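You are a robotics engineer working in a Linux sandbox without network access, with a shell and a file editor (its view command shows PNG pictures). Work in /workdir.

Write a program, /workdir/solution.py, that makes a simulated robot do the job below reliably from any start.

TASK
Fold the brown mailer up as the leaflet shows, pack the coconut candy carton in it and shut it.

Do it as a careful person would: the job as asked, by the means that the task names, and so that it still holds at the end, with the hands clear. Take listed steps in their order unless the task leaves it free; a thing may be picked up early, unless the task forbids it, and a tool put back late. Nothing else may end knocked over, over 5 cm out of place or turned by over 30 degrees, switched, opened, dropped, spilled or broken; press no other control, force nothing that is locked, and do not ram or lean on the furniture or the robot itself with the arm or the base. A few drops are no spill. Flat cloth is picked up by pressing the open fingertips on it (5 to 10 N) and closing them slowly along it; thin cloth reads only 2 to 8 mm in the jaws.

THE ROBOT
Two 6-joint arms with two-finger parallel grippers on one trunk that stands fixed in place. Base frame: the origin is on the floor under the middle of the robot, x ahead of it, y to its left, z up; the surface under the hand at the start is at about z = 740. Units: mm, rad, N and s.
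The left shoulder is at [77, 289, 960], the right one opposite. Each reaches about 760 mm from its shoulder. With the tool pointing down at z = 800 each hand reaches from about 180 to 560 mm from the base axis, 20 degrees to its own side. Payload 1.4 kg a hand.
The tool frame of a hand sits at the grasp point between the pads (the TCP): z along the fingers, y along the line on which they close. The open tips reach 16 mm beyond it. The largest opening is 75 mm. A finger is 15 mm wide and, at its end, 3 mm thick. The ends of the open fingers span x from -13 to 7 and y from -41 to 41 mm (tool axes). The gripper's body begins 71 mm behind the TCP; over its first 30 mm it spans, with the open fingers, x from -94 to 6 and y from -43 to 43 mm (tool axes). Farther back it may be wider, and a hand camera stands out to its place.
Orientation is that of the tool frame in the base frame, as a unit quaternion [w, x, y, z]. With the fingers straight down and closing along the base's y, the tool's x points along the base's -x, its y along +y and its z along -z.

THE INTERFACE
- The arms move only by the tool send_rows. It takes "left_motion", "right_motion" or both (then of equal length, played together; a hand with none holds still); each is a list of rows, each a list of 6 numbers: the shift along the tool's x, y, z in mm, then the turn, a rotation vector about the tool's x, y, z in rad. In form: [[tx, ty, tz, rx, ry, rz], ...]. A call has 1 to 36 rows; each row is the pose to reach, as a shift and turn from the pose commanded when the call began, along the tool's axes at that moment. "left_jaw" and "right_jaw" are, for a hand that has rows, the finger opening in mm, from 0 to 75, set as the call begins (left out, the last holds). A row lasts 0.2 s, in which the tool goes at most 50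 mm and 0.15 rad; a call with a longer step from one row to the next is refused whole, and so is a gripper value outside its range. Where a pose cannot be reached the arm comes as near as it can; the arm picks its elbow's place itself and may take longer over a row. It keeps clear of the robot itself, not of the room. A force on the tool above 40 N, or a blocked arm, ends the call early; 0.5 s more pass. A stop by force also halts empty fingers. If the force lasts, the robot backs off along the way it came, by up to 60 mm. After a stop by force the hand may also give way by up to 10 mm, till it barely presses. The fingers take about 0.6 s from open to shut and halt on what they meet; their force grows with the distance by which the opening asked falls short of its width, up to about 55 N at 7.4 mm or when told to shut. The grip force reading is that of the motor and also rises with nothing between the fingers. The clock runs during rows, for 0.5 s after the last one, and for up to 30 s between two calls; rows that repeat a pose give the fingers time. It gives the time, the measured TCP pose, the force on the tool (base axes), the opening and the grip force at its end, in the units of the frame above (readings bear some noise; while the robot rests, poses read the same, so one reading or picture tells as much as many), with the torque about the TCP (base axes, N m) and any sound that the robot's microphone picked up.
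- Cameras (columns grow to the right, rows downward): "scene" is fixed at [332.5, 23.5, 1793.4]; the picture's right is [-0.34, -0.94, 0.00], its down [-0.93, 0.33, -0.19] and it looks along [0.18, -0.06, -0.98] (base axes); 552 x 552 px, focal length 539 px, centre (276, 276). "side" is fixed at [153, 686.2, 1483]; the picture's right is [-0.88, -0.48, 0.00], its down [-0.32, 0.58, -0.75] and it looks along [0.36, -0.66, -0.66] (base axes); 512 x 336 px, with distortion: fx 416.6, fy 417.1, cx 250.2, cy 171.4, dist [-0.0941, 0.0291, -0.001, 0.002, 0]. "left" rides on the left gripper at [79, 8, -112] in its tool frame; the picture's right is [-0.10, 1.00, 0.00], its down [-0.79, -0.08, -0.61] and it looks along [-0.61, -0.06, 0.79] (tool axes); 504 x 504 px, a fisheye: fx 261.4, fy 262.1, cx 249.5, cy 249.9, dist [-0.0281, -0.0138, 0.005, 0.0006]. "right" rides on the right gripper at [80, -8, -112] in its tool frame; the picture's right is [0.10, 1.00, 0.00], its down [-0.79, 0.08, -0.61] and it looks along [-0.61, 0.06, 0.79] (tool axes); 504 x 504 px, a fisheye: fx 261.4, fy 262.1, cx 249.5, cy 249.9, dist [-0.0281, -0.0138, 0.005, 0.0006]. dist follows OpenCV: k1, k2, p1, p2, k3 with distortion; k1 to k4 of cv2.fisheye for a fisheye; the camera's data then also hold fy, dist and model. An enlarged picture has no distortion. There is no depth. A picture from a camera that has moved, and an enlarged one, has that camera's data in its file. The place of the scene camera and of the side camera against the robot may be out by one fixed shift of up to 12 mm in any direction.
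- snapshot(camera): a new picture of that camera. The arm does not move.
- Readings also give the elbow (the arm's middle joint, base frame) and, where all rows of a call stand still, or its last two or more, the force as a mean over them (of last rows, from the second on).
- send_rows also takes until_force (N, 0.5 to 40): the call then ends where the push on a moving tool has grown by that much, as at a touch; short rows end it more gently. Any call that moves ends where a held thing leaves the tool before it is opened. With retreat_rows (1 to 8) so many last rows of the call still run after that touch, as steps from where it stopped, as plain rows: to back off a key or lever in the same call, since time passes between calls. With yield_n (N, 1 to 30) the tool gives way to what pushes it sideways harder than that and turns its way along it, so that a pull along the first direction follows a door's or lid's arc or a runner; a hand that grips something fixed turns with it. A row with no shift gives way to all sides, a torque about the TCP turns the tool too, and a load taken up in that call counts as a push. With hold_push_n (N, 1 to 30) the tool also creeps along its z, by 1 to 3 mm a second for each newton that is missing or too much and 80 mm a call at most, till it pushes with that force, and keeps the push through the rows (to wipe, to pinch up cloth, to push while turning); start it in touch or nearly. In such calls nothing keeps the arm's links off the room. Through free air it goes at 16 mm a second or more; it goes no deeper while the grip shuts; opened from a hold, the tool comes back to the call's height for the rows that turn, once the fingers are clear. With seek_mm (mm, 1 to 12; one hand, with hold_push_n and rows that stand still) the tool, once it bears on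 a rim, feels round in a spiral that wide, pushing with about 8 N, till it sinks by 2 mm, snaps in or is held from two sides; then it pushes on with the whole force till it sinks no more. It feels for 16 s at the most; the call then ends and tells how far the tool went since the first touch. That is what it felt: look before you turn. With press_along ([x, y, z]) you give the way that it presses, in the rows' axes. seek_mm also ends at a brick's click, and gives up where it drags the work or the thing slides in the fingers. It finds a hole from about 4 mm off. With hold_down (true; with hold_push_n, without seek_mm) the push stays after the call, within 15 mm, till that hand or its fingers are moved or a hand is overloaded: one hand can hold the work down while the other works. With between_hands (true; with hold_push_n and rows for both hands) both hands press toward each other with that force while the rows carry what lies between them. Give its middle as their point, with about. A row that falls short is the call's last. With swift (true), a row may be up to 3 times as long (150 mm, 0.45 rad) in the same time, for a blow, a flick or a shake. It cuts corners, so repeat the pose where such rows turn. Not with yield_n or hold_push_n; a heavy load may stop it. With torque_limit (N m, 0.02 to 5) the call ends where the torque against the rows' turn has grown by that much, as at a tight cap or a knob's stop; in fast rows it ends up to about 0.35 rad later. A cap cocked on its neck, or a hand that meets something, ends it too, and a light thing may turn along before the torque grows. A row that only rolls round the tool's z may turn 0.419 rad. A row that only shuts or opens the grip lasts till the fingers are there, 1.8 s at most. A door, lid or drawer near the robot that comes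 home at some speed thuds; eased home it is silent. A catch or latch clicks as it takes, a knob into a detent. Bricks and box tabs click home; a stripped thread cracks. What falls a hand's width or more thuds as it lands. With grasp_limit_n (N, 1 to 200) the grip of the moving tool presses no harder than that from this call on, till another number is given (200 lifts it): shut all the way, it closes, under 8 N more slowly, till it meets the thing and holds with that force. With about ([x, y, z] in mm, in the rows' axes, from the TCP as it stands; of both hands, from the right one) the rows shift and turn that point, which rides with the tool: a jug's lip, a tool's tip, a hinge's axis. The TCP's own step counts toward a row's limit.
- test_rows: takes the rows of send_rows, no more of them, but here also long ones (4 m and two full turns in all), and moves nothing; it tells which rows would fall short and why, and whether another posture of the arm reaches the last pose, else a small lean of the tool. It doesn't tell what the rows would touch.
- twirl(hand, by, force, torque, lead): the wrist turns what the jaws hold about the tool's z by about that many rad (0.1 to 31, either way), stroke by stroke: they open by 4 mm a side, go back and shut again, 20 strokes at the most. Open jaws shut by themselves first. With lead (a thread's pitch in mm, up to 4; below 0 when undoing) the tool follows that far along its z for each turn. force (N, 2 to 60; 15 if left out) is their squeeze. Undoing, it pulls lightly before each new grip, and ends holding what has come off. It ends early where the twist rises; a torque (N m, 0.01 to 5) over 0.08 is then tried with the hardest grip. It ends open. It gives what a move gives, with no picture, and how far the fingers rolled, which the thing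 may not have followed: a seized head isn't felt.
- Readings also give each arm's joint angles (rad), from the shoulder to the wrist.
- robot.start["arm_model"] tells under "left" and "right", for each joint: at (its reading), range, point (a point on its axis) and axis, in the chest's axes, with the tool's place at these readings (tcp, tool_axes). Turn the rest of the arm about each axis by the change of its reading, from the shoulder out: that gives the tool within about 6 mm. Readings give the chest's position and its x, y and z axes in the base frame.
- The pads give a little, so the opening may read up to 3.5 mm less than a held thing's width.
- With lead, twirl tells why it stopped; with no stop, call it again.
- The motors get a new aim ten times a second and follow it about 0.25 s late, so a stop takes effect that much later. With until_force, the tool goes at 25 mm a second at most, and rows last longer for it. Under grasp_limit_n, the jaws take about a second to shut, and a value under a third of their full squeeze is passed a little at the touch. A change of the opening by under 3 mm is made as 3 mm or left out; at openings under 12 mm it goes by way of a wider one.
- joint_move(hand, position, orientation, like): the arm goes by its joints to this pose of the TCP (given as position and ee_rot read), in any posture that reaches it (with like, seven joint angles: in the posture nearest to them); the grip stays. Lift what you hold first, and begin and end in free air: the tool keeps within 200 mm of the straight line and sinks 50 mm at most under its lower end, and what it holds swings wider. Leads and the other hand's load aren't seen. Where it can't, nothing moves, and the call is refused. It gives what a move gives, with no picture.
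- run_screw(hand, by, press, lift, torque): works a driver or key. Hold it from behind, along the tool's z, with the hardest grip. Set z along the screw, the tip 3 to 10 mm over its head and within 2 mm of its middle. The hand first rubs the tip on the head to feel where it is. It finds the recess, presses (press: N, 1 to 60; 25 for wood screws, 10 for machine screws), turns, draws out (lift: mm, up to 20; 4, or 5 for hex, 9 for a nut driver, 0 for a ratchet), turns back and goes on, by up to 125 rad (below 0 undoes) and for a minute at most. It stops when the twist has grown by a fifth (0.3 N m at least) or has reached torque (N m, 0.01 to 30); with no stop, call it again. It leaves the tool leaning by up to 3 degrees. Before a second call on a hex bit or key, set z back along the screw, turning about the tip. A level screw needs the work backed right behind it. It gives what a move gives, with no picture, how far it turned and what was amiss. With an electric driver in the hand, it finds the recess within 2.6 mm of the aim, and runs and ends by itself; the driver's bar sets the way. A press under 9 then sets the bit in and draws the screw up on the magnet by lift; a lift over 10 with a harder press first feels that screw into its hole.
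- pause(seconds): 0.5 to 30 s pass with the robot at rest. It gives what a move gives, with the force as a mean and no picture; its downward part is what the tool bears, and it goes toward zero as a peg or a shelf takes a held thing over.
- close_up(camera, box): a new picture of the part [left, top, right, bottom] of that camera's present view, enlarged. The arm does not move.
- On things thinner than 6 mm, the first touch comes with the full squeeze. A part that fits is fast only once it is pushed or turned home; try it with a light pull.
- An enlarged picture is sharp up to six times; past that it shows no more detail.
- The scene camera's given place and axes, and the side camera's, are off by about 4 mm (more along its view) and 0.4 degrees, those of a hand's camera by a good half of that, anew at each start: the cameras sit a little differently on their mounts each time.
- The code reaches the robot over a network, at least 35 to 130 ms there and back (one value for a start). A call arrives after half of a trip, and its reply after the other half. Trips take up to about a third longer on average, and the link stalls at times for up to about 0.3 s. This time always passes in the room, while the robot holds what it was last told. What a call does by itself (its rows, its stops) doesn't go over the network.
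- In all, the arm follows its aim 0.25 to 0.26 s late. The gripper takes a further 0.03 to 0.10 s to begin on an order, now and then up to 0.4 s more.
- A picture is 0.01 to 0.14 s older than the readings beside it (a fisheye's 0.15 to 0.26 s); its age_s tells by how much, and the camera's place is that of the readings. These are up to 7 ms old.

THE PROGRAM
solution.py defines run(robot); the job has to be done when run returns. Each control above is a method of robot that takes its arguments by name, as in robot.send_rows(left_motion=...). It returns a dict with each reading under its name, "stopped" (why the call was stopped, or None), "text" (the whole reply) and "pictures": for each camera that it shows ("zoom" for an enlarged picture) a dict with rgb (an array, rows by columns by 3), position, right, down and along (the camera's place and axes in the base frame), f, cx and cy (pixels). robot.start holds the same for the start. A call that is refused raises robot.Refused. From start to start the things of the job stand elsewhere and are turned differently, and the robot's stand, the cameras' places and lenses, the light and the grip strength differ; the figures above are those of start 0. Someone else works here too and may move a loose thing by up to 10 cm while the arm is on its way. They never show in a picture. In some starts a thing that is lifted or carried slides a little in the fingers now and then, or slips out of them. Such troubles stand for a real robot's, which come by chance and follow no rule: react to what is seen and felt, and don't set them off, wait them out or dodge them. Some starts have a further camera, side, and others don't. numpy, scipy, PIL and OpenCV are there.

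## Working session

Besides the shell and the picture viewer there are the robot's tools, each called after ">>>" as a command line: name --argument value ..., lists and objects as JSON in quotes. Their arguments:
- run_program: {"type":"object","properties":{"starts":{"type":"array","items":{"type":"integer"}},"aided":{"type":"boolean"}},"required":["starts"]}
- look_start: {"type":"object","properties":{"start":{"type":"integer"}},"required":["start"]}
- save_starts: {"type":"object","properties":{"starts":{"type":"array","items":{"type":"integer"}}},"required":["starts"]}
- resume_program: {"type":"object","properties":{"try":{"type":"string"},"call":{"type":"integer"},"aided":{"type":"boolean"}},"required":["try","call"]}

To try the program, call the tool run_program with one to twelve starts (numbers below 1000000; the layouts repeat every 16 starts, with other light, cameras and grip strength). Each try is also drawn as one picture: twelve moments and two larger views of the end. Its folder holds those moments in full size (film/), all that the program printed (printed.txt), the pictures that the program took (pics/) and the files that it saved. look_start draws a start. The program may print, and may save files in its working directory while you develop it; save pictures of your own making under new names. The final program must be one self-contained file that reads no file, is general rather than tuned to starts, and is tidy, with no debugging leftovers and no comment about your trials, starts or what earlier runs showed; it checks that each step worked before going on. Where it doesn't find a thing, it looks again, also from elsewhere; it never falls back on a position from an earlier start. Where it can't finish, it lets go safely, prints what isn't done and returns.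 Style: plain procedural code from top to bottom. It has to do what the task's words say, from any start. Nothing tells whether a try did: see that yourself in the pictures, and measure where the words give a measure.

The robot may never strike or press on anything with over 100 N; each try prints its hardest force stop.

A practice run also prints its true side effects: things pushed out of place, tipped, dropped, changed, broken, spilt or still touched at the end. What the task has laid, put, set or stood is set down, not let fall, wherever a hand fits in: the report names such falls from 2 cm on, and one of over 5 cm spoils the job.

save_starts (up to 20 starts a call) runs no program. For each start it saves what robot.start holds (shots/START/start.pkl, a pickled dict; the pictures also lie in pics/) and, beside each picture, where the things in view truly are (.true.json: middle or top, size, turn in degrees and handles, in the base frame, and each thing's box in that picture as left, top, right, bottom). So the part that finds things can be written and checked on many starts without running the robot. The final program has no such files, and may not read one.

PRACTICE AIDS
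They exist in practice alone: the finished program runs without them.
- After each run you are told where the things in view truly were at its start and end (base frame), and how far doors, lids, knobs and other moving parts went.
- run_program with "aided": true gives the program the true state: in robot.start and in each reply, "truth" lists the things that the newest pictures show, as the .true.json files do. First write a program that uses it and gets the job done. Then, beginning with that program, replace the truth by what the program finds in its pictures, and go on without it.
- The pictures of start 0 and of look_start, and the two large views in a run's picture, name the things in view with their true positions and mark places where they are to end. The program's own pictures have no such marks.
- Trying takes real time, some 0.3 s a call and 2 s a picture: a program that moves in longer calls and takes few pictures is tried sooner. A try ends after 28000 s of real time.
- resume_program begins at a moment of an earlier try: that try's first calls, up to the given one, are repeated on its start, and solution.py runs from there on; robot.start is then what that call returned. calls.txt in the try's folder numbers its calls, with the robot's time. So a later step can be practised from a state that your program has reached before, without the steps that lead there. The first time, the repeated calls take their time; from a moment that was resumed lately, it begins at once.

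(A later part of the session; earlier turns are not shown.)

```bash
cd /workdir; cat src/10_base.py src/20_move.py src/25_blank.py src/30_see.py
```

```text
"""Fold the mailer from its flat blank, pack the carton in it and shut it.

The flat blank first serves as a target to calibrate both arms and the cameras. From then on a model of the mailer,
with one angle for each crease, is fitted to the pictures before and after every fold. One hand holds the mailer
while the other folds; each crease is bent well past its angle, because the board springs back.
Units are mm, degrees (rad for the joints), N and s.
"""

import re

import cv2
import numpy as np
from scipy import ndimage
from scipy.optimize import least_squares
from scipy.spatial.transform import Rotation

HANDS = ("left", "right")
SIDE = {"left": 1, "right": -1}
OTHER = {"left": "right", "right": "left"}
JOINTS = [0, 1, 3, 4, 5, 6]
TIP = 16.0
UP = np.array([0, 0, 1.0])
S = {}


class Failed(Exception):
    """A step that did not work."""


class Stopped(Failed):
    """A step that was cut short, with the hands still at the work."""


# ---------------------------------------------------------------- geometry

def frame(p=(0, 0, 0), R=None):
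    T = np.eye(4)
    T[:3, 3] = p
    if R is not None:
        T[:3, :3] = R
    return T


def turn(v):
    v = np.asarray(v, float)
    a = np.sqrt(v @ v)
    if a < 1e-12:
        return np.eye(3)
    x, y, z = v / a
    K = np.array([[0, -z, y], [z, 0, -x], [-y, x, 0]])
    return np.eye(3) + np.sin(a) * K + (1 - np.cos(a)) * K @ K


def unturn(R):
    v = 0.5 * np.array([R[2, 1] - R[1, 2], R[0, 2] - R[2, 0], R[1, 0] - R[0, 1]])
    s, c = np.sqrt(v @ v), 0.5 * (R[0, 0] + R[1, 1] + R[2, 2] - 1)
    if c < -0.9:
        return Rotation.from_matrix(R).as_rotvec()
    return v if s < 1e-9 else v * np.arctan2(s, c) / s


def about(axis, degrees):
    return turn(np.radians(degrees) * np.eye(3)["xyz".index(axis)])


def carry(T, points):
    return np.asarray(points, float) @ T[:3, :3].T + T[:3, 3]


def inverse(T):
    return frame(-T[:3, :3].T @ T[:3, 3], T[:3, :3].T)


def raised(T, mm):
    return frame(T[:3, 3] + mm * UP, T[:3, :3])


def blend(A, B, s):
    return frame(A[:3, 3] + (B[:3, 3] - A[:3, 3]) * s, A[:3, :3] @ turn(unturn(A[:3, :3].T @ B[:3, :3]) * s))


def apart(A, B):
    return np.linalg.norm(B[:3, 3] - A[:3, 3]), np.linalg.norm(unturn(A[:3, :3].T @ B[:3, :3]))


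def flat_pose(x, y, yaw, z):
    return frame((x, y, z), about("z", yaw))


def yaw_of(T):
    return np.degrees(np.arctan2(T[1, 0], T[0, 0]))


def wrap(degrees):
    return (degrees + 180) % 360 - 180


def heading(degrees):
    return np.array([np.cos(np.radians(degrees)), np.sin(np.radians(degrees)), 0])


def attitude(toward, lean, camera):
    """The tool's axes when its wrist leans that many degrees toward one heading, with its camera toward another."""
    z = -np.sin(np.radians(lean)) * heading(toward) - np.cos(np.radians(lean)) * UP
    x = turn(np.radians(lean) * heading(toward + 90)) @ heading(camera)
    return np.array([x, np.cross(z, x), z]).T


# ---------------------------------------------------------------- arm model

def make_arm(start, hand):
    m = start["arm_model"][hand]
    chest = np.array(start["chest position"])
    axes = np.array(m["axis"])[JOINTS]
    return {"at": np.array(m["at"])[JOINTS], "range": np.array(m["range"])[JOINTS],
            "point": np.array(m["point"])[JOINTS] + chest, "axis": axes / np.linalg.norm(axes, axis=1)[:, None],
            "tool": frame(np.array(m["tcp"]) + chest, Rotation.from_matrix(np.array(m["tool_axes"]).T).as_matrix()),
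            "offset": np.zeros(6), "sag": np.zeros(3), "foot": np.eye(4), "tip": frame((0, 0, TIP)),
            "camera": inverse(read_pose(start, hand) @ frame((0, 0, TIP))) @ camera_pose(start["pictures"][hand])}


def chain(arm, q):
    """The tool's pose, and the joints' points and axes, at these joint angles."""
    R, p, points, axes = np.eye(3), np.zeros(3), [], []
    for point, axis, angle in zip(arm["point"], arm["axis"], q - arm["at"]):
        points.append(R @ point + p)
        axes.append(R @ axis)
        R = R @ turn(axis * angle)
        p = points[-1] - R @ point
    return frame(p, R) @ arm["tool"], np.array(points), np.array(axes)


def jacobian(point, points, axes):
    return np.vstack([np.cross(axes, point - points).T, axes.T])


def weight_torques(arm, q):
    """What the arm's own weight asks of each joint, in N m."""
    T, points, axes = chain(arm, q)
    masses = [(1, 1.4, (points[1] + points[2]) / 2), (2, 1.0, (points[2] + points[3]) / 2),
              (3, 0.45, (points[3] + points[4]) / 2), (4, 1.0, carry(T, (-44, 0, -120)))]
    out = np.zeros(6)
    for last, kg, at in masses:
        d = (at - points[1:last + 1]) * kg * 0.00981
        out[1:last + 1] += d[:, 0] * axes[1:last + 1, 1] - d[:, 1] * axes[1:last + 1, 0]
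    return out


def bend(arm, q):
    """How far the links stand from what the motors read."""
    return arm["offset"] + weight_torques(arm, q) * arm["sag"][[0, 0, 1, 2, 2, 2]]


def tip_pose(arm, q):
    """Where the fingertips truly are at these motor readings."""
    return arm["foot"] @ chain(arm, q + bend(arm, q))[0] @ arm["tip"]


def solve_arm(arm, T, q):
    """Motor angles that bring the fingertips to T; the place counts for more than the attitude."""
    q = np.array(q, float)
    low, high = arm["range"][:, 0] + 0.06, arm["range"][:, 1] - 0.06
    low[2] = 0.3
    T = inverse(arm["foot"]) @ T
    for _ in range(40):
        F, points, axes = chain(arm, q + bend(arm, q))
        F = F @ arm["tip"]
        at = F[:3, 3]
        miss = np.r_[T[:3, 3] - at, 25 * unturn(T[:3, :3] @ F[:3, :3].T)]
        J = jacobian(at, points, axes) * np.array([1, 1, 1, 25, 25, 25])[:, None]
        pull = J.T @ miss
        J[:, ((q <= low) & (pull < 0)) | ((q >= high) & (pull > 0))] = 0
        step = np.linalg.solve(J.T @ J + np.eye(6), J.T @ miss)
        new = np.clip(q + step * min(1, 0.3 / (np.abs(step).max() + 1e-9)), low, high)
        done = np.abs(new - q).max() < 2e-4
        q = new
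        if done:
            break
    return q, np.linalg.norm(miss[:3]), np.degrees(np.linalg.norm(miss[3:]) / 25)


# ---------------------------------------------------------------- moving
# The joints are springs with friction, so each command runs ahead of its aim by what friction and load will take.

STIFFNESS = np.array([80, 80, 80, 10, 10, 10.0])
STICK = np.radians([0.33, 0.28, 0.33, 0.66, 0.7, 0.72])
STICK_UNDER_LOAD = np.radians([0.12, 0.122, 0.125, 0.5, 0.9, 0.7])
DROOP = np.radians([0, 0.15, 0.1, 0, 0, 0])
LONGEST_LEAD = 108
NO_PUSH = np.zeros(3)


def angles(hand):
    return np.array(S["reply"][hand + "_joint angles"])[JOINTS]


def tip(hand):
    return tip_pose(S["arm"][hand], angles(hand))


def aim(hand):
    return tip_pose(S["arm"][hand], S["aim"][hand])


def read_pose(reply, hand):
    w, x, y, z = reply[hand + "_ee_rot"]
    return frame(reply[hand + "_position"], Rotation.from_quat([x, y, z, w]).as_matrix())


def rest(seconds=0.5):
    S["reply"] = S["robot"].pause(seconds=seconds)


def take_stock(hand, q):
    """Start anew from a command of these motor angles."""
    S["sent"][hand], S["aim"][hand] = chain(S["arm"][hand], q)[0], np.array(q)
    S["lead"][hand], S["trim"][hand], S["push"][hand] = np.zeros(6), np.zeros(6), NO_PUSH


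def jump(hand, q):
    """Go by the joints to these angles, in free air; afterwards the commanded pose is known exactly."""
    T = chain(S["arm"][hand], q)[0]
    x, y, z, w = Rotation.from_matrix(T[:3, :3]).as_quat()
    S["reply"] = S["robot"].joint_move(hand=hand, position=[float(v) for v in T[:3, 3]],
                                       orientation=[float(v) for v in (w, x, y, z)],
                                       like=[float(v) for v in np.insert(q, 2, 0)])
    take_stock(hand, q)
    S["adrift"].discard(hand)


def send(commands, jaws=None, **options):
    """Play lists of commanded motor angles, one list for each hand that moves."""
    count = max(len(c) for c in commands.values())
    poses = {h: [chain(S["arm"][h], c[min(i, len(c) - 1)])[0] for i in range(count)] for h, c in commands.items()}
    rows = {h: [] for h in poses}
    for i in range(count):
        before = {h: poses[h][i - 1] if i else S["sent"][h] for h in poses}
        parts = max(int(max(d / 48, a / 0.145)) + 1 for d, a in (apart(before[h], poses[h][i]) for h in poses))
        for h in poses:
            rows[h] += [blend(before[h], poses[h][i], (k + 1) / parts) for k in range(parts)]
    first, total, restarts = 0, len(next(iter(rows.values()))), 0
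    while first < total:
        call = dict(options)
        for h in rows:
            steps = [inverse(S["sent"][h]) @ T for T in rows[h][first:first + 36]]
            call[h + "_motion"] = [[float(v) for v in np.r_[T[:3, 3], unturn(T[:3, :3])]] for T in steps]
            S["sent"][h] = rows[h][first:first + 36][-1]
            if jaws and h in jaws:
                call[h + "_jaw"] = float(jaws[h])
        S["reply"] = S["robot"].send_rows(**call)
        stopped = S["reply"]["stopped"] or ""
        S["clicks"] += len(re.findall("click", S["reply"]["text"].partition("heard:")[2].split("\n")[0]))
        short = np.array(re.findall(r"short by ([\d.]+) mm and ([\d.]+) rad", S["reply"]["text"]), float).reshape(-1, 2)
        note("  " + S["reply"]["text"].split("out of reach")[-1][:150]) if len(short) else 0
        if "left the tool" in stopped and restarts < 4:
            # Springy board that brushes both fingers counts as held. The stop takes the push off both hands, so
            # both go on from the row that was cut short.
            first, restarts = first + int(re.search(r"row (\d+)", stopped).group(1)) - 1, restarts + 1
            note("  restart", stopped)
            for h in HANDS:
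                rows.setdefault(h, [S["sent"][h]] * total)
                S["sent"][h] = read_pose(S["reply"], h)
                rows[h][first:first] = [blend(S["sent"][h], rows[h][first], s) for s in (0.25, 0.5, 0.75)]
            total += 3
            S["adrift"] |= set(HANDS)
        elif stopped or np.any(short > (8, 0.12)):
            for h in HANDS if stopped else rows:
                take_stock(h, angles(h))
                S["adrift"].add(h)
            raise Stopped("a move ended early: " + (stopped or "out of reach"))
        else:
            S["adrift"] |= set(rows) if len(short) else set()
            first += 36


def with_lead(hand, path, pushes):
    """Commands that run ahead of a path of motor angles by the joints' friction and by the wanted pushes (N)."""
    arm, before, out = S["arm"][hand], S["aim"][hand], []
    lead, trim = S["lead"][hand], S["trim"][hand]
    for q, push in zip(path, pushes):
        lead = np.clip(lead + (q - before) / np.radians(0.1), -1, 1)
        trim = trim * np.exp(-np.abs(q - before) / np.radians(8))
        T, points, axes = chain(arm, q)
        J = jacobian(carry(T, (0, 0, TIP)), points, axes)[:3]
        load = J.T @ push / 1000
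        load /= max(1, np.linalg.norm(J @ (load / STIFFNESS)) / LONGEST_LEAD)
        friction = STICK + STICK_UNDER_LOAD * np.abs(load - weight_torques(arm, q))
        command = q - DROOP + trim + lead * friction + load / STIFFNESS
        out.append(np.clip(command, arm["range"][:, 0] + 0.01, arm["range"][:, 1] - 0.01))
        before = q
    S["aim"][hand], S["lead"][hand], S["trim"][hand], S["push"][hand] = before, lead, trim, pushes[-1]
    return out


def course(hand, stations, mm=40, degrees=8):
    """Motor angles and pushes along straight lines through fingertip poses; a station is a pose, or a pose and a push."""
    arm, q, path, pushes = S["arm"][hand], S["aim"][hand], [], []
    A, before = aim(hand), S["push"][hand]
    for station in stations:
        B, push = station if isinstance(station, tuple) else (station, NO_PUSH)
        d, a = apart(A, B)
        n = max(1, int(np.ceil(max(d / mm, np.degrees(a) / degrees, np.linalg.norm(push - before) / 6) - 0.01)))
        for k in range(1, n + 1):
            q, miss, twist = solve_arm(arm, blend(A, B, k / n), q)
            if miss > 4 or twist > 12:
                raise Stopped(f"the {hand} hand cannot reach {blend(A, B, k / n)[:3, 3].round()}")
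            path.append(q)
            pushes.append(before + (push - before) * k / n)
        note("  short", hand, round(miss, 1), round(twist, 1), np.degrees(q).round()) if miss > 1 or twist > 3 else 0
        A, before = B, push
    return path, pushes


def glide(hand, *stations, mm=40, degrees=8, jaw=None, **options):
    send({hand: with_lead(hand, *course(hand, stations, mm, degrees))}, None if jaw is None else {hand: jaw}, **options)


def clearance(T):
    """How high the lowest part of an open hand is above the table."""
    balls = hand_balls(T, 74, CAMERA_BALLS)
    return (balls[:, 2] - balls[:, 3]).min() - S["table"]


def arch(hand, goal, count):
    """Even steps of the joints toward a goal, lifted where the hand would dip on the way."""
    path = np.linspace(S["aim"][hand], goal, count + 1)
    poses = [tip_pose(S["arm"][hand], q) for q in path]
    heights = np.array([clearance(T) for T in poses])
    lifts = np.linspace(heights[0], heights[-1], count + 1) - heights
    return [solve_arm(S["arm"][hand], raised(T, lift), q)[0] if lift > 1 else q for q, T, lift in zip(path, poses, lifts)][1:]


def swing(jaw=None, **goals):
    """Go by the joints to these angles, given for one hand or both, in free air."""
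    if any(q is None for q in goals.values()):
        raise Stopped("a hand cannot reach its place")
    count = int(max(np.abs(q - S["aim"][h]).max() for h, q in goals.items()) / 0.11) + 1
    send({h: with_lead(h, arch(h, q, count), [NO_PUSH] * count) for h, q in goals.items()},
         None if jaw is None else dict.fromkeys(goals, jaw))


def toward_shoulder(hand, p):
    d = S["arm"][hand]["point"][0] - p
    return np.degrees(np.arctan2(d[1], d[0]))


def posture(hand, T, elbow=35):
    """Motor angles that reach T with the elbow bent, and with the wrist and the camera clear of the trunk, or None."""
    arm = S["arm"][hand]
    q, miss, twist = solve_arm(arm, T, np.radians([-SIDE[hand] * wrap(toward_shoulder(hand, T[:3, 3]) + 180), 40, 95, 35, 90, 0]))
    parts = np.vstack([chain(arm, q)[1][3:5], (T @ arm["camera"])[:3, 3]])
    clear = np.all((parts[:, 0] > 200) | (np.abs(parts[:, 1]) > 250))
    return q if miss < 1 and twist < 2 and q[2] > np.radians(elbow) and clear else None


def aside(hand):
    """A posture beside the work in which the arm hides little of the table from the scene camera."""
    table = np.mgrid[250:651:20, -250:451:20, :1].reshape(3, -1).T + S["table"] * UP
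    scene = camera_pose(S["robot"].start["pictures"]["scene"])
    postures = [posture(hand, frame((x, SIDE[hand] * y, S["table"] + 210), attitude(SIDE[hand] * toward, 5, SIDE[hand] * toward)))
                for x, y, toward in ((270, 400, 180), (185, 505, -130), (110, 550, -110))]
    return min(postures, key=lambda q: max(0.08, behind_arms({"pose": scene, "balls": whole_arm(hand, q)}, table).mean()))


def step_aside(*hands):
    swing(75, **{h: aside(h) for h in hands})
    for hand in hands:
        if hand in S["adrift"]:
            jump(hand, S["aim"][hand])


def glide_both(stations, jaws=None):
    courses = {h: course(h, s) for h, s in stations.items()}
    send({h: with_lead(h, *c) for h, c in courses.items()}, jaws)


def work(hand, *stations, mm=40):
    """Move one hand while the other, which holds the work down, answers its level pushes."""
    path, pushes = course(hand, stations, mm)
    holder = OTHER[hand]
    answers = [S["push"][holder] * UP - 0.6 * push * (1, 1, 0) for push in pushes]
    send({hand: with_lead(hand, path, pushes), holder: with_lead(holder, [S["aim"][holder]] * len(path), answers)})


def settle(hand, mm=1.2):
    """In free air, bring the fingertips onto their aim with the three big joints."""
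    arm, goal = S["arm"][hand], aim(hand)[:3, 3]
    for _ in range(3):
        miss = goal - tip(hand)[:3, 3]
        if np.linalg.norm(miss) < mm:
            return
        T, points, axes = chain(arm, angles(hand))
        step = np.linalg.solve(jacobian(carry(T, (0, 0, TIP)), points, axes)[:3, :3], miss)
        S["trim"][hand][:3] += 0.85 * step
        S["lead"][hand][:3] = np.where(np.abs(step) > np.radians(0.1), 0.85 * np.sign(step), S["lead"][hand][:3])
        send({hand: with_lead(hand, [S["aim"][hand]], [S["push"][hand]])})


# ---------------------------------------------------------------- the mailer's shape
# The mailer's frame: origin on the table under the middle of its floor, x to its right, y toward the lid, z up.
# A panel is its parent, a point on its crease, the way it points from there, and its outline in the flat blank.

BOARD = 3.0
HALF_OUTLINE = [
    (0, -105.3), (5.3, -106.8), (9.2, -110.7), (10.6, -116), (89.5, -116), (91, -114), (119, -112.3), (143.7, -98.5),
    (143.7, -66), (139.5, -61.8), (139.5, -60), (150.7, -60), (151, -56), (212.2, -52.8), (212.2, -43), (215.3, -40),
    (215.3, -21), (212.2, -18.5), (212.2, 18.5), (215.3, 21), (215.3, 40), (212.2, 43), (212.2, 52.8), (151, 56),
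    (150.7, 60), (139.5, 60), (139.5, 61.8), (143.7, 66), (143.7, 98.5), (119, 112.3), (91, 114), (89, 117), (89, 120),
    (96.5, 124), (104.5, 130.5), (114, 142), (126, 161), (130, 167.5), (130, 205.7), (82.5, 223.3), (82, 230), (77, 231),
    (77, 259), (75.5, 267), (70.5, 275), (63.5, 279.5), (55.5, 281.3), (0, 281.3)]


def whole(half):
    return np.array(half + [(-x, y) for x, y in half[::-1] if x], float)


def make_panels():
    ear = [(89.9, 61.8), (139.5, 61.8), (143.7, 66), (143.7, 98.5), (119, 112.3), (89.9, 114)]
    panels = {"floor": (None, (0, 0), (0, 1), whole([(93.2, -59), (93.2, 59)])),
              "front": ("floor", (0, -59), (0, -1), whole(HALF_OUTLINE[:4] + [(89.9, -116), (89.9, -59)])),
              "back": ("floor", (0, 59), (0, 1), whole([(89.9, 59), (89.9, 117)])),
              "lid": ("back", (0, 117), (0, 1), whole([(82, 117), (82, 231.5)])),
              "tuck": ("lid", (0, 231.5), (0, 1), whole([(77, 231.5)] + HALF_OUTLINE[-6:-1]))}
    for hand in HANDS:
        for name, parent, x, outline in (
                ("front ear", "front", 89.9, [(x, -y) for x, y in ear[::-1]]), ("back ear", "back", 89.9, ear),
                ("outer", "floor", 93.2, [(93.2, -59.5), (151.4, -60), (151.4, 60), (93.2, 59.5)]),
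                ("top", hand + " outer", 151.4, [(151.4, -56), (158.2, -55.6), (158.2, 55.6), (151.4, 56)]),
                ("inner", hand + " top", 158.2, [(158.2, -55.6)] + HALF_OUTLINE[13:23] + [(158.2, 55.6)]),
                ("wing", "lid", 82, [(82, 119)] + HALF_OUTLINE[32:39] + [(82, 223.3)])):
            s = -SIDE[hand]
            panels[hand + " " + name] = (parent, (s * x, 0), (s, 0), (np.array(outline) * (s, 1))[::s])
    return panels


OUTLINE = whole(HALF_OUTLINE)
PANELS = make_panels()


def panel_poses(box, folds):
    """For each panel, what takes it from the flat blank to its place, given the creases' angles in degrees."""
    poses = {}
    for name, (parent, (x, y), (u, v), _) in PANELS.items():
        R, hinge = turn(np.radians(folds.get(name, 0)) * np.array([v, -u, 0])), np.array([x, y, BOARD / 2])
        poses[name] = poses[parent] @ frame(hinge - R @ hinge, R) if parent else box
    return poses


def along_edges(polygon, step):
    """Points along a polygon's longer edges, with the edges' directions."""
    points, ways = [], []
    for a, b in zip(polygon, np.roll(polygon, -1, 0)):
        length = np.linalg.norm(b - a)
        if length >= 7:
            way = (b - a) / length
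            for s in np.linspace(2, length - 2, max(1, int((length - 3) / step)) + 2)[1:-1]:
                points.append(a + way * s)
                ways.append(way)
    return np.array(points), np.array(ways)


# ---------------------------------------------------------------- pictures

def camera_pose(picture):
    axes = np.array([picture["right"], picture["down"], picture["along"]]).T
    return frame(picture["position"], Rotation.from_matrix(axes).as_matrix())


def project(picture, T, points):
    """Pixels (column, row) of points, for a camera at pose T."""
    d = (points - T[:3, 3]) @ T[:3, :3]
    if picture.get("model") == "fisheye":
        r = np.hypot(d[..., 0], d[..., 1]) + 1e-9
        a, k = np.arctan2(r, d[..., 2]), picture["dist"]
        s = a * (1 + a ** 2 * (k[0] + a ** 2 * (k[1] + a ** 2 * (k[2] + a ** 2 * k[3])))) / r
        x, y = d[..., 0] * s, d[..., 1] * s
    else:
        z = np.maximum(d[..., 2], 1e-3)
        x, y = d[..., 0] / z, d[..., 1] / z
        if picture.get("model") == "radial":
            k1, k2, p1, p2, k3 = picture["dist"]
            r2 = np.minimum(x * x + y * y, 2.0)
            s = 1 + r2 * (k1 + r2 * (k2 + r2 * k3))
            x, y = x * s + 2 * p1 * x * y + p2 * (r2 + 2 * x * x), y * s + p1 * (r2 + 2 * y * y) + 2 * p2 * x * y
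    return np.stack([picture["cx"] + picture["f"] * x, picture["cy"] + picture.get("fy", picture["f"]) * y], -1) - 0.5


HAND_BALLS = np.array([(x, y, -96, 33) for x in (-70, -18) for y in (-20, 20)] + [(-44, 0, z, 40) for z in (-135, -170, -205)])
FINGER_BALLS = np.array([(0, 2, -4, 8), (-4, 3, -14, 12), (-11, 4, -27, 17), (-22, 5, -44, 24), (-35, 6, -62, 30)])
CAMERA_BALLS = np.array([(80, 0, -128, 24), (55, 0, -142, 14), (30, 0, -153, 14), (5, 0, -164, 14)])


def hand_balls(T, gap, *more):
    """Balls (x, y, z, radius) that cover a hand at T whose fingers are that far open."""
    fingers = FINGER_BALLS + (0, gap / 2, 0, 0)
    balls = np.vstack([HAND_BALLS, fingers, fingers * (1, -1, 1, 1), *more])
    return np.c_[carry(T, balls[:, :3]), balls[:, 3]]


def whole_arm(hand, q, gap=75):
    """Balls that cover an arm, with its hand and its camera."""
    joints = chain(S["arm"][hand], q)[1]
    links = [np.c_[np.linspace(joints[i], joints[i + 1], n), np.full(n, 48)] for i, n in ((1, 8), (2, 8), (3, 3))]
    return np.vstack([hand_balls(tip_pose(S["arm"][hand], q), gap, CAMERA_BALLS), *links])


def behind_arms(picture, points):
    """Which points the robot hides from the picture's camera."""
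    eye = picture["pose"][:3, 3]
    far = np.linalg.norm(points - eye, axis=-1)
    rays, hidden = (points - eye) / far[..., None], np.zeros(far.shape, bool)
    for ball in picture["balls"]:
        along = rays @ (ball[:3] - eye)
        hidden |= (along > 0) & (along < far + ball[3]) & (np.sum((ball[:3] - eye) ** 2) - along ** 2 < ball[3] ** 2)
    return hidden


def camera_of(hand):
    arm = S["arm"][hand]
    return tip_pose(arm, angles(hand) - PLAY * S["lead"][hand]) @ arm["camera"]


def placed(picture, camera):
    """The picture with its camera's true pose, and with where the arms were."""
    pose = camera_of(camera) if camera in HANDS else S["scene"] @ camera_pose(picture)
    gaps = {h: S["reply"][h + "_finger_gap"] for h in HANDS}
    balls = [hand_balls(tip(h), gaps[h]) if h == camera else whole_arm(h, angles(h), gaps[h]) for h in HANDS]
    return dict(picture, pose=pose, balls=np.vstack(balls))


def look(camera):
    if camera in HANDS:
        rest()
    return placed(S["robot"].snapshot(camera=camera)["pictures"][camera], camera)


def overviews():
    """Pictures of the whole table, one after another: the scene camera's, then the hands' cameras' from high up."""
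    step_aside(*HANDS)
    yield look("scene")
    for hand, x, y in (("right", 400, -120), ("left", 380, 250), ("right", 380, -330), ("left", 500, 120), ("right", 520, -150)):
        swing(**{hand: posture(hand, easy_pose(hand, np.array([x, y, S["table"] + 270]), 30, 0))})
        picture = look(hand)
        step_aside(hand)
        yield picture


def look_closer(p, mm):
    """The scene camera's enlarged picture of what lies within so many mm of a point; None where that is out of its view."""
    whole = S["robot"].start["pictures"]["scene"]
    pose, size = S["scene"] @ camera_pose(whole), np.array(whole["rgb"].shape[1::-1])
    middle, half = project(whole, pose, p), mm * whole["f"] / np.linalg.norm(p - pose[:3, 3])
    low, high = np.clip(middle - half, 0, size), np.clip(middle + half, 0, size)
    if (high - low).min() < half / 2:
        return None
    return placed(S["robot"].close_up(camera="scene", box=[int(v) for v in (*low, *high)])["pictures"]["zoom"], "scene")


def sample(image, pixels):
    return ndimage.map_coordinates(image, [pixels[..., 1], pixels[..., 0]], order=1, mode="nearest")


def redness(picture):
    """Above zero on brown board, below on the green table."""
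    rgb = cv2.GaussianBlur(picture["rgb"].astype(np.float32), (0, 0), 0.6)
    return (rgb[..., 0] - rgb[..., 1]) / (rgb.sum(-1) + 30)


def find_edges(picture, red, T, points, outward, reach):
    """Search across projected edges for the step from board to table. Gives where found, the normals, and which."""
    pixels = project(picture, T, points)
    way = project(picture, T, points + np.cross([0, 0, 1], outward)) - pixels
    normal = np.stack([way[:, 1], -way[:, 0]], 1) / (np.linalg.norm(way, axis=1)[:, None] + 1e-9)
    normal *= np.sign(np.sum(normal * (project(picture, T, points + outward) - pixels), 1))[:, None]
    steps = np.arange(-reach - 3, reach + 3.01, 0.5)
    v = sample(red, pixels[:, None] + normal[:, None] * steps[None, :, None])
    drop = v[:, 2:-6] - v[:, 6:-2]
    best = np.where((v[:, :-8] > 0.02) & (v[:, 8:] < -0.03), drop, 0)
    i, k = np.arange(len(v)), best.argmax(1)
    inside = ((pixels > 3) & (pixels < np.array(red.shape[::-1]) - 4)).all(1)
    found = (best[i, k] > 0.05) & inside & (k > 0) & (k < best.shape[1] - 1)
    k = np.clip(k, 1, best.shape[1] - 2)
    a, b, c = drop[i, k - 1], drop[i, k], drop[i, k + 1]
    at = steps[4:-4][k] + 0.5 * np.clip(0.5 * (a - c) / np.minimum(a - 2 * b + c, -1e-9), -1, 1)
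    return pixels + normal * (at[:, None] - 0.33), normal, found


def nudged(T, x):
    return frame(T[:3, 3] + x[:3], turn(x[3:] / 200) @ T[:3, :3])


def fit_camera(picture, T, reaches, trust=0.005):
    """The camera's pose in the frame of the flat blank, from a guess T, and how firmly the picture fixes it."""
    flat, ways = along_edges(OUTLINE, 4)
    outward = np.c_[ways[:, 1], -ways[:, 0], np.zeros(len(ways))]
    points = np.c_[flat, np.full(len(flat), BOARD / 2)] + 0.45 * outward
    red, x = redness(picture), np.zeros(6)
    for reach in reaches:
        seen, normal, found = find_edges(picture, red, nudged(T, x), points, outward, reach)

        def misses(v):
            across = np.sum((project(picture, nudged(T, v), points[found]) - seen[found]) * normal[found], 1)
            return np.r_[across, v * (0.1 if reach > 10 else trust)]

        fit = least_squares(misses, x, loss="cauchy", f_scale=max(0.5, reach / 5))
        x = fit.x
    good = int(np.sum(np.abs(fit.fun[:-6]) < 0.7))
    if good < 50 or good < 0.75 * found.sum():
        return None
    spread = 0.6 ** 2 * np.linalg.inv(fit.jac.T @ fit.jac) + np.diag([0.35, 0.35, 0.35, 0.3, 0.3, 0.3]) ** 2
    return nudged(T, x), np.linalg.cholesky(np.linalg.inv(spread)).T


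FINGERTIPS = np.array([[5.0, -39, 0], [5.0, 39, 0]])


def find_fingertips(pictures, camera):
    """The pixels of the open fingers' tips, which stand dark against whatever the hand has looked at."""
    bright = np.max([cv2.GaussianBlur(p["rgb"].max(-1).astype(np.float32), (0, 0), 0.5) for p in pictures], 0)
    out = []
    for u, v in project(pictures[0], camera, FINGERTIPS):
        du, dv = np.meshgrid(np.arange(-12, 12, 0.25), np.arange(-12, 14, 0.25))
        patch = sample(bright, np.stack([u + du, v + dv], -1))
        dark = patch < (np.percentile(patch, 3) + np.median(patch[:12])) / 2
        top = int(np.argmax(dark.sum(1) >= 6))
        out.append((u + du[top:top + 8][dark[top:top + 8]].mean(), v + dv[top, 0]))
    return np.array(out)
```

```bash
cd /workdir; cat src/35_find.py src/37_mailer.py src/40_calib.py
```

```text
# ---------------------------------------------------------------- finding the blank, the table's edge and the carton

CARTON = np.array([110.0, 52.0, 32.0])


def from_above(picture, image, middle, half, mm, z):
    """What the picture shows of a level plane, as a square map whose rows follow x; NaN where it shows nothing."""
    steps = np.arange(-half, half + 0.1, mm)
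    grid = np.stack(np.broadcast_arrays(middle[0] + steps[:, None], middle[1] + steps, z), -1)
    pixels = project(picture, picture["pose"], grid).astype(np.float32)
    shown = cv2.remap(image, pixels[..., 0], pixels[..., 1], cv2.INTER_LINEAR, borderValue=np.nan)
    return np.where(behind_arms(picture, grid), np.float32(np.nan), shown)


def stencil(polygon, yaw, mm):
    """A polygon, turned, as a map with the origin in its middle."""
    half = int(np.linalg.norm(polygon, axis=1).max() / mm) + 6
    corners = (polygon @ about("z", yaw)[:2, :2].T / mm + half) * 4 + 1.5
    fine = cv2.fillPoly(np.zeros((8 * half + 4,) * 2, np.float32), [np.round(corners[:, ::-1]).astype(np.int32)], 1)
    return cv2.resize(fine, None, fx=0.25, fy=0.25, interpolation=cv2.INTER_AREA)


def spread(image, weights):
    return cv2.filter2D(image, -1, weights / weights.sum(), borderType=cv2.BORDER_CONSTANT)


def best_place(scores, yaws, middle, half, mm):
    k, i, j = np.unravel_index(np.argmax(scores), np.shape(scores))
    return flat_pose(middle[0] - half + i * mm, middle[1] - half + j * mm, yaws[k], S["table"]), scores[k][i, j]


def find_blank(picture):
    """The flat blank's rough pose: board inside its outline, table all round it."""
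    middle, half, mm, yaws = (470, 80), 550, 5, np.arange(-180, 180, 4)
    lit = picture["rgb"].max(-1) > 50
    board = np.nan_to_num(from_above(picture, np.clip(15 * redness(picture), -1, 1) * lit, middle, half, mm, S["table"]))
    scores = []
    for yaw in yaws:
        inside = stencil(OUTLINE - (0, 70), yaw, mm)
        scores.append(spread(board, inside) - spread(board, cv2.dilate(inside, np.ones((7, 7))) - inside))
    T, score = best_place(scores, yaws, middle, half, mm)
    return T @ frame((0, -70, 0)) if score > 0.7 else None


def find_table_edge(picture):
    """The x at which the green table begins."""
    green = from_above(picture, redness(picture), (400, 0), 400, 4, S["table"]) < -0.04
    width = cv2.morphologyEx(green.astype(np.uint8), cv2.MORPH_OPEN, np.ones((5, 5))).sum(1)
    return 4.0 * np.argmax(width >= 15)


def edge_maps(picture):
    """For twelve directions, how clearly an edge runs that way at each pixel (0 to 1): sharp, and widened for a rough search."""
    if "edges" not in picture:
        image = cv2.GaussianBlur(np.log(picture["rgb"].astype(np.float32) + 15), (0, 0), 0.8)
        gx, gy = (cv2.Sobel(image, -1, *d, scale=1 / 8) for d in ((1, 0), (0, 1)))
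        xx, xy, yy = (cv2.GaussianBlur((a * b).sum(-1), (0, 0), 0.6) for a, b in ((gx, gx), (gx, gy), (gy, gy)))
        sharp = []
        for c, s, _ in (heading(15 * k) for k in range(12)):
            across, along = (np.sqrt(np.abs(v)) for v in (xx * s * s - 2 * xy * c * s + yy * c * c, xx * c * c + 2 * xy * c * s + yy * s * s))
            sharp.append(across / (across + along + 0.07))
        picture["edges"] = np.array([sharp, [cv2.GaussianBlur(cv2.dilate(m, np.ones((3, 3))), (0, 0), 1.5) for m in sharp]])
    return picture["edges"]


def edge_votes(picture, points, ways, rough=False):
    """How well the picture bears out an edge at each point: above zero for, below against, zero where it is out of view."""
    maps = edge_maps(picture)[int(rough)]
    pixels = project(picture, picture["pose"], points)
    way = project(picture, picture["pose"], points + ways) - pixels
    k = np.round(np.arctan2(way[..., 1], way[..., 0]) * 12 / np.pi).astype(int) % 12
    u, v = np.moveaxis(np.round(pixels).astype(int), -1, 0)
    inside = (u >= 0) & (v >= 0) & (u < maps.shape[2]) & (v < maps.shape[1])
    return (maps[k, v * inside, u * inside] - 0.25) * inside * np.minimum(1, 2 * np.linalg.norm(way, axis=-1))


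def slide_edges(T, views, mm, step, degrees, rough=False):
    """Shift and turn the pose T till its edges fit best. A view is a picture with the edges that show in it, in T's frame."""
    shifts = np.arange(-mm, mm + 0.01, step)
    shifts = np.stack(np.meshgrid(shifts, shifts, 0), -1).reshape(-1, 1, 3)
    found = []
    for angle in degrees:
        turned = T @ frame(R=about("z", angle))
        votes = sum(edge_votes(picture, carry(turned, points) + shifts, ways @ turned[:3, :3].T, rough).sum(1) for picture, points, ways in views)
        found.append((votes.max(), angle, frame(turned[:3, 3] + shifts[votes.argmax(), 0], turned[:3, :3])))
    votes, _, T = max(found)
    return T, votes / max(1, sum(len(points) for _, points, _ in views))


def carton_view(picture, T):
    """The carton's edges that show in the picture."""
    eye, points, ways = carry(inverse(T), picture["pose"][:3, 3]), [], []
    middle = CARTON * UP / 2
    for axis in range(3):
        for a, b in ((-1, -1), (-1, 1), (1, -1), (1, 1)):
            corner = np.roll((0, a, b), axis)
            if np.any(corner * (eye - middle - corner * CARTON / 2) > 0):
                for s in np.arange(3 - CARTON[axis] / 2, CARTON[axis] / 2 - 2, 5):
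                    points.append(middle + corner * CARTON / 2 + s * np.eye(3)[axis])
                    ways.append(np.eye(3)[axis])
    shown = ~behind_arms(picture, carry(T, points))
    if in_mailer(T):
        shown &= ~behind_mailer(picture, pose_stack(S["box"], S["folds"]), carry(T, points) + BOARD * UP)
    return picture, np.array(points)[shown], np.array(ways)[shown]


def fit_carton(picture, T):
    for mm, step, degrees, rough in ((30, 3, range(-12, 13, 4), True), (4, 1, range(-4, 5), False)):
        T, votes = slide_edges(T, [carton_view(picture, T)], mm, step, degrees, rough)
    return T, votes


def find_carton(picture, middle, half):
    """Look for a rectangle like the carton's top that is brighter than what lies beyond each side, then fit its edges."""
    mm, yaws, (a, b), scores = 3, np.arange(0, 180, 6), CARTON[:2] / 2, []
    image = np.where(picture["rgb"].max(-1) > 20, np.log(picture["rgb"].min(-1).astype(np.float32) + 20), np.float32(np.nan))
    bright = from_above(picture, image, middle, half, mm, S["table"] + CARTON[2])
    seen, bright = np.isfinite(bright).astype(np.float32), np.nan_to_num(bright)
    too_far = np.abs(middle[0] + np.arange(-half, half + 0.1, mm)[:, None] - 490) > 290

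    def mean(yaw, x0, x1, y0, y1):
        weights = stencil(np.array([(x0, y0), (x1, y0), (x1, y1), (x0, y1)]), yaw, mm)
        share = spread(seen, weights)
        return np.where(share > 0.4, spread(bright, weights) / (share + 1e-3), np.nan)

    for yaw in yaws:
        face = mean(yaw, -a, a, -b, b)
        steps = [face - mean(yaw, *strip) for s in (-1, 1) for strip in ((s * a, s * (a + 15), -b, b), (-a, a, s * b, s * (b + 15)))]
        scores.append(np.nan_to_num(np.min(steps, 0) + np.mean(steps, 0) - 3 * np.maximum(0, np.log(150) - face)) * ~too_far)
    T, score = best_place(scores, yaws, middle, half, mm)
    T, votes = fit_carton(picture, T)
    note("carton score %.2f %.2f" % (score, votes))
    return T if score > 0.4 and votes > 0.23 else None


# ---------------------------------------------------------------- finding the partly folded mailer

NAMES = list(PANELS)
SWEEP = {"front": (0, 100), "back": (0, 100), "lid": (-25, 95), "tuck": (0, 115), "ear": (-30, 110), "outer": (0, 92),
         "top": (0, 100), "inner": (0, 110), "wing": (0, 115)}


def make_chart():
    """A map of the flat blank, one cell a millimetre, that holds each cell's panel number, or -1."""
    chart = np.full((600, 600), -1, np.float32)
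    for k, name in enumerate(NAMES):
        cv2.fillPoly(chart, [np.round((PANELS[name][3][:, ::-1] + 300) * 16).astype(np.int32)], k, shift=4)
    return chart.astype(int)


CHART = make_chart()


def panel_at(points):
    i, j = np.moveaxis(np.clip(np.round(points[..., :2]) + 300, 0, 599).astype(int), -1, 0)
    return CHART[i, j]


def make_marks():
    """Points along the panels' edges, as rows of panel number, point, direction and whether the edge is its crease."""
    marks = []
    for k, (parent, corner, out, outline) in enumerate(PANELS.values()):
        points, ways = along_edges(outline, 6)
        beyond = panel_at(points + 1.4 * ways[:, ::-1] * (1, -1))
        for p, way, other in zip(points, ways, beyond):
            if other < 0 or PANELS[NAMES[other]][0] != NAMES[k]:
                marks.append((k, *p, BOARD / 2, *way, 0, parent is not None and abs((p - corner) @ out) < 0.5))
    return np.array(marks)


def make_faces():
    """Points well inside the panels, as rows of panel number and point."""
    grid = np.mgrid[-204:205:12, -108:280:12, :1].reshape(3, -1).T + BOARD / 2 * UP
    inner = cv2.erode((CHART >= 0).astype(np.uint8), np.ones((9, 9)))[tuple((grid[:, :2] + 300).astype(int).T)] > 0
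    return np.c_[panel_at(grid), grid][inner]


MARKS, FACES = make_marks(), make_faces()


def posed(poses, rows):
    T = poses[rows[:, 0].astype(int)]
    return np.einsum("nij,nj->ni", T[:, :3, :3], rows[:, 1:4]) + T[:, :3, 3]


def pose_stack(box, folds):
    return np.array(list(panel_poses(box, folds).values()))


def behind_mailer(picture, poses, points):
    """Which points the mailer's panels hide from the picture's camera."""
    eye = picture["pose"][:3, 3]
    eyes = np.einsum("kji,kj->ki", poses[:, :3, :3], eye - poses[:, :3, 3])[:, None]
    rays = (points - eye) @ poses[:, :3, :3]
    share = (BOARD / 2 - eyes[..., 2]) / (rays[..., 2] + 1e-9)
    hit = panel_at(eyes + share[..., None] * rays) == np.arange(len(NAMES))[:, None]
    return (hit & (share > 0) & (share < 1 - 2.5 / np.linalg.norm(points - eye, axis=1))).any(0)


def shown_marks(picture, poses, folds):
    """The marks that the picture should show, with their places and directions."""
    bent = np.array([abs(folds.get(name, 0)) > 25 for name in NAMES])
    marks = MARKS[(MARKS[:, 7] == 0) | bent[MARKS[:, 0].astype(int)]]
    points = posed(poses, marks)
    shown = ~behind_mailer(picture, poses, points) & ~behind_arms(picture, points)
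    marks = marks[shown]
    return marks, points[shown], np.einsum("nij,nj->ni", poses[marks[:, 0].astype(int), :3, :3], marks[:, 4:7])


def mailer_score(pictures, box, folds, rough=False):
    """How well the pictures show this mailer: its edges count for it, table that shows through its faces against it."""
    poses, score, count = pose_stack(box, folds), 0, 1
    for picture in pictures:
        _, points, ways = shown_marks(picture, poses, folds)
        green = sample(picture["green"], project(picture, picture["pose"], posed(poses, FACES)))
        score, count = score + edge_votes(picture, points, ways, rough).sum() - 0.5 * green.sum(), count + len(points)
    return score, score / count


def slide_mailer(pictures, box, folds, mm, step, degrees):
    poses, views = pose_stack(box, folds), []
    for picture in pictures:
        _, points, ways = shown_marks(picture, poses, folds)
        views.append((picture, carry(inverse(box), points[::2]), ways[::2] @ box[:3, :3]))
    return slide_edges(box, views, mm, step, degrees, True)[0]


def scan_crease(pictures, box, folds, name):
    low, high = SWEEP[name.split()[-1]]
    options = [dict(folds, **{name: a}) for a in np.arange(low, high + 1, 2.5)]
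    if name == "lid" and folds["lid"] > 30:
        options += [dict(option, tuck=a) for option in options for a in (50, 65)]
    return max(options, key=lambda f: mailer_score(pictures, box, f, True)[0] - 3 * min(1, abs(f[name] - folds[name]) / 20))


def refine_mailer(pictures, box, folds, names):
    """Draw the model's edges onto the nearest edges of the pictures."""
    def model(x):
        return box @ flat_pose(x[0], x[1], x[2] / 2, 0), dict(folds, **{n: folds[n] + a for n, a in zip(names, x[3:])})

    x = np.zeros(3 + len(names))
    for reach in (6, 4, 2.5):
        poses, targets, steps = pose_stack(*model(x)), [], np.arange(-reach, reach + 0.1, 0.5)
        for picture in pictures:
            marks, points, ways = shown_marks(picture, poses, model(x)[1])
            pixels = project(picture, picture["pose"], points)
            way = project(picture, picture["pose"], points + ways) - pixels
            normal = way[:, ::-1] * (-1, 1) / (np.linalg.norm(way, axis=1)[:, None] + 1e-9)
            spots = pixels[:, None] + normal[:, None] * steps[:, None]
            k = np.round(np.arctan2(way[:, 1], way[:, 0]) * 12 / np.pi) % 12 + np.zeros((len(steps), 1))
            clear = ndimage.map_coordinates(edge_maps(picture)[0], [k.T, spots[..., 1], spots[..., 0]], order=1)
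            best = (clear - 0.15 * (steps / reach) ** 2).argmax(1)
            weight = np.clip(clear.max(1) - 0.2, 0, 0.4) * 2.5 * np.minimum(1, 2 * np.linalg.norm(way, axis=1))
            targets.append((picture, marks, pixels + normal * steps[best, None], normal * weight[:, None]))

        def misses(v):
            poses = pose_stack(*model(v))
            return np.concatenate([np.sum((project(p, p["pose"], posed(poses, marks)) - seen) * normal, 1)
                                   for p, marks, seen, normal in targets] + [0.15 * v])

        x = least_squares(misses, x, loss="cauchy", f_scale=reach / 3, max_nfev=5).x
    return model(x)


def fit_mailer(pictures, box, folds, worked, loose, wide=False):
    """The mailer's pose and creases from a guess of them; the worked creases may be anywhere, the loose ones a little off."""
    for picture in pictures:
        picture["green"] = ((redness(picture) < -0.05) & (picture["rgb"].max(-1) > 45)).astype(np.float32)
    if wide:
        box = slide_mailer(pictures, box, folds, 120, 5, range(-30, 31, 5))
    for mm, step, degrees in ((21, 3, range(-8, 9, 2)), (6, 2, range(-2, 3))):
        box = slide_mailer(pictures, box, folds, mm, step, degrees)
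        for name in worked:
            folds = scan_crease(pictures, box, folds, name)
        box, folds = refine_mailer(pictures, box, folds, loose)
    return box, folds, mailer_score(pictures, box, folds)[1]


def see_mailer(hand, *worked):
    """Find the mailer anew with that hand's camera and the scene camera; the named creases have just been worked on."""
    unseen = S["locked"] | {f"{OTHER[hand]} {wall} ear" for wall in ("front", "back")}
    if S["folds"]["back"] > 45:
        worked += ("lid" if "back" in S["locked"] else "back",)
    loose = [n for n in NAMES if n in worked or (n not in unseen and (abs(S["folds"][n]) > 4 or n in ("front", "back", "lid")))]
    for wide in (False, True, True):
        pictures = [p for p in (look(hand), look_closer(carry(S["box"], (0, 50, 30)), 290)) if p]
        box, folds, fit = fit_mailer(pictures, S["box"], S["folds"], loose if wide else list(dict.fromkeys(worked)), loose, wide)
        record(hand, pictures, worked, loose, box, folds, fit)
        if fit > 0.21:
            S["box"], S["folds"] = box, folds
            return
    raise Stopped("the mailer was not seen")


# ---------------------------------------------------------------- calibration of the arms

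ERRORS = np.r_[np.full(6, np.radians(2.0)), np.radians([0.1, 0.15, 0.3]), 3, 3, 3, np.radians([0.7, 0.7, 0.3]),
               3, 2, 3, np.radians([0.5, 0.5, 1.0]), 2, 2, 2, np.radians([0.25, 0.25, 0.25])]
PLAY = np.radians(0.14)


def with_errors(arm, x):
    """The arm as it would be with these errors of its joints, its foot, its hand and its camera's mount."""
    e, foot = x * ERRORS, frame(arm["point"][0])
    return dict(arm, offset=e[:6], sag=e[6:9], foot=foot @ frame(e[9:12], turn(e[12:15])) @ inverse(foot),
                tip=arm["tip"] @ frame(e[15:18], turn(e[18:21])), camera=arm["camera"] @ frame(e[21:24], turn(e[24:27])))


def fit_arms():
    """Fit both arms' errors, and each place where the blank has lain, to the hand cameras' views of it."""
    plain = {h: make_arm(S["robot"].start, h) for h in HANDS}
    n = len(ERRORS)

    def blank_at(x, k):
        own = x[2 * n + 1 + 3 * k:]
        return S["blanks"][k] @ flat_pose(15 * own[0], 15 * own[1], 4 * own[2], 2 * x[2 * n])

    def misses_of(hand, x):
        arm, out = with_errors(plain[hand], x[:n] if hand == "left" else x[n:2 * n]), []
        blanks = [inverse(blank_at(x, k)) for k in range(len(S["blanks"]))]
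        for k, q, T, weight in S["views"][hand]:
            C = blanks[k] @ tip_pose(arm, q) @ arm["camera"]
            out.append(weight @ np.r_[C[:3, 3] - T[:3, 3], 200 * unturn(C[:3, :3] @ T[:3, :3].T)])
        picture, pixels = S["tips"][hand]
        out.append((project(picture, arm["camera"], FINGERTIPS) - pixels).ravel() / 0.5)
        return np.concatenate(out)

    fit = least_squares(lambda x: np.concatenate([misses_of(h, x) for h in HANDS] + [x]),
                        np.zeros(2 * n + 1 + 3 * len(S["blanks"])), loss="soft_l1", f_scale=2.5, max_nfev=15)
    for i, hand in enumerate(HANDS):
        S["arm"][hand] = with_errors(plain[hand], fit.x[i * n:(i + 1) * n])
    S["box"] = blank_at(fit.x, len(S["blanks"]) - 1)
    S["table"] = S["box"][2, 3]
    note("calibrated %.2f" % np.sqrt(np.mean(fit.fun ** 2)), [len(v) for v in S["views"].values()], S["box"][:3, 3], round(yaw_of(S["box"]), 1), fit.x[:2 * n])
    return np.median(np.abs(fit.fun)) < 1.5


def viewpoints(hand, count):
    """A tour of postures, as varied as those of the work, from which the hand's camera sees much of the blank."""
    chance, found, picture = np.random.default_rng(len(S["blanks"])), [], S["robot"].start["pictures"][hand]
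    outline = carry(S["box"], np.insert(along_edges(OUTLINE, 20)[0], 2, BOARD, 1))
    for _ in range(3000):
        p = chance.uniform((290, -90, 80), (min(S["edge"] + 290, 530), 270, 160)) * (1, SIDE[hand], 1) + S["table"] * UP
        toward = toward_shoulder(hand, p)
        T = frame(p, attitude(toward + chance.uniform(-75, 75), chance.uniform(0, 60), toward + chance.uniform(-105, 105)))
        view = {"pose": T @ S["arm"][hand]["camera"], "balls": hand_balls(T, 75)}
        seen = (np.abs(project(picture, view["pose"], outline) - 250) < 240).all(1) & ~behind_arms(view, outline)
        q = posture(hand, T) if seen.mean() > 0.45 and clearance(T) > 58 else None
        found += [] if q is None else [q]
        if len(found) == 4 * count:
            break
    chosen, tour = [S["aim"][hand]], [S["aim"][hand]]
    for _ in range(min(count, len(found))):
        chosen.append(max(found, key=lambda q: min(np.linalg.norm(q - c) for c in chosen)))
    while len(tour) < len(chosen):
        tour.append(min((q for q in chosen if not any(q is t for t in tour)), key=lambda q: np.abs(q - tour[-1]).max()))
    return tour[1:]


def view_blank(hand, count):
    """Look at the flat blank from that many postures, and keep where the camera was in each."""
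    pictures, views = [], []
    for q in viewpoints(hand, count):
        swing(**{hand: q})
        pictures.append(look(hand))
        fitted = fit_camera(pictures[-1], inverse(S["box"]) @ pictures[-1]["pose"], (30, 20, 12, 6, 3, 3))
        if fitted:
            views.append((len(S["blanks"]), angles(hand) - PLAY * S["lead"][hand], *fitted))
    step_aside(hand)
    if views:
        S["tips"][hand] = pictures[0], find_fingertips(pictures, S["arm"][hand]["camera"])
    return views


def survey():
    """Find the flat blank; gives the scene camera's enlarged picture of it, and that camera's pose against the blank."""
    for picture in overviews():
        S.setdefault("edge", find_table_edge(picture))
        blank = find_blank(picture)
        close = None if blank is None else look_closer(carry(blank, BLANK_MIDDLE), 270)
        fitted = close and fit_camera(close, inverse(blank) @ close["pose"], (20, 12, 6, 3, 3), 0.05)
        if fitted:
            S["box"] = blank
            return close, fitted[0]
    raise Failed("the flat mailer was not found")


def calibrate(count):
    """Learn the errors of the arms and of the scene camera from the flat blank, which has to lie still meanwhile."""
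    after = survey()[1]
    for _ in range(3):
        before, blank = after, S["box"]
        views = {h: view_blank(h, count) for h in HANDS}
        picture, after = survey()
        corners = np.insert(OUTLINE, 2, 0, 1)
        moved = np.abs(project(picture, after, corners) - project(picture, before, corners)).max()
        note("moved %.1f" % moved)
        if moved > 4 or min(len(v) for v in views.values()) < count / 2:
            continue
        S["blanks"].append(blank)
        for hand in HANDS:
            S["views"][hand] += views[hand]
        if fit_arms():
            S["scene"] = S["box"] @ after @ inverse(camera_pose(picture))
            return
    raise Failed("the arms could not be calibrated")
```

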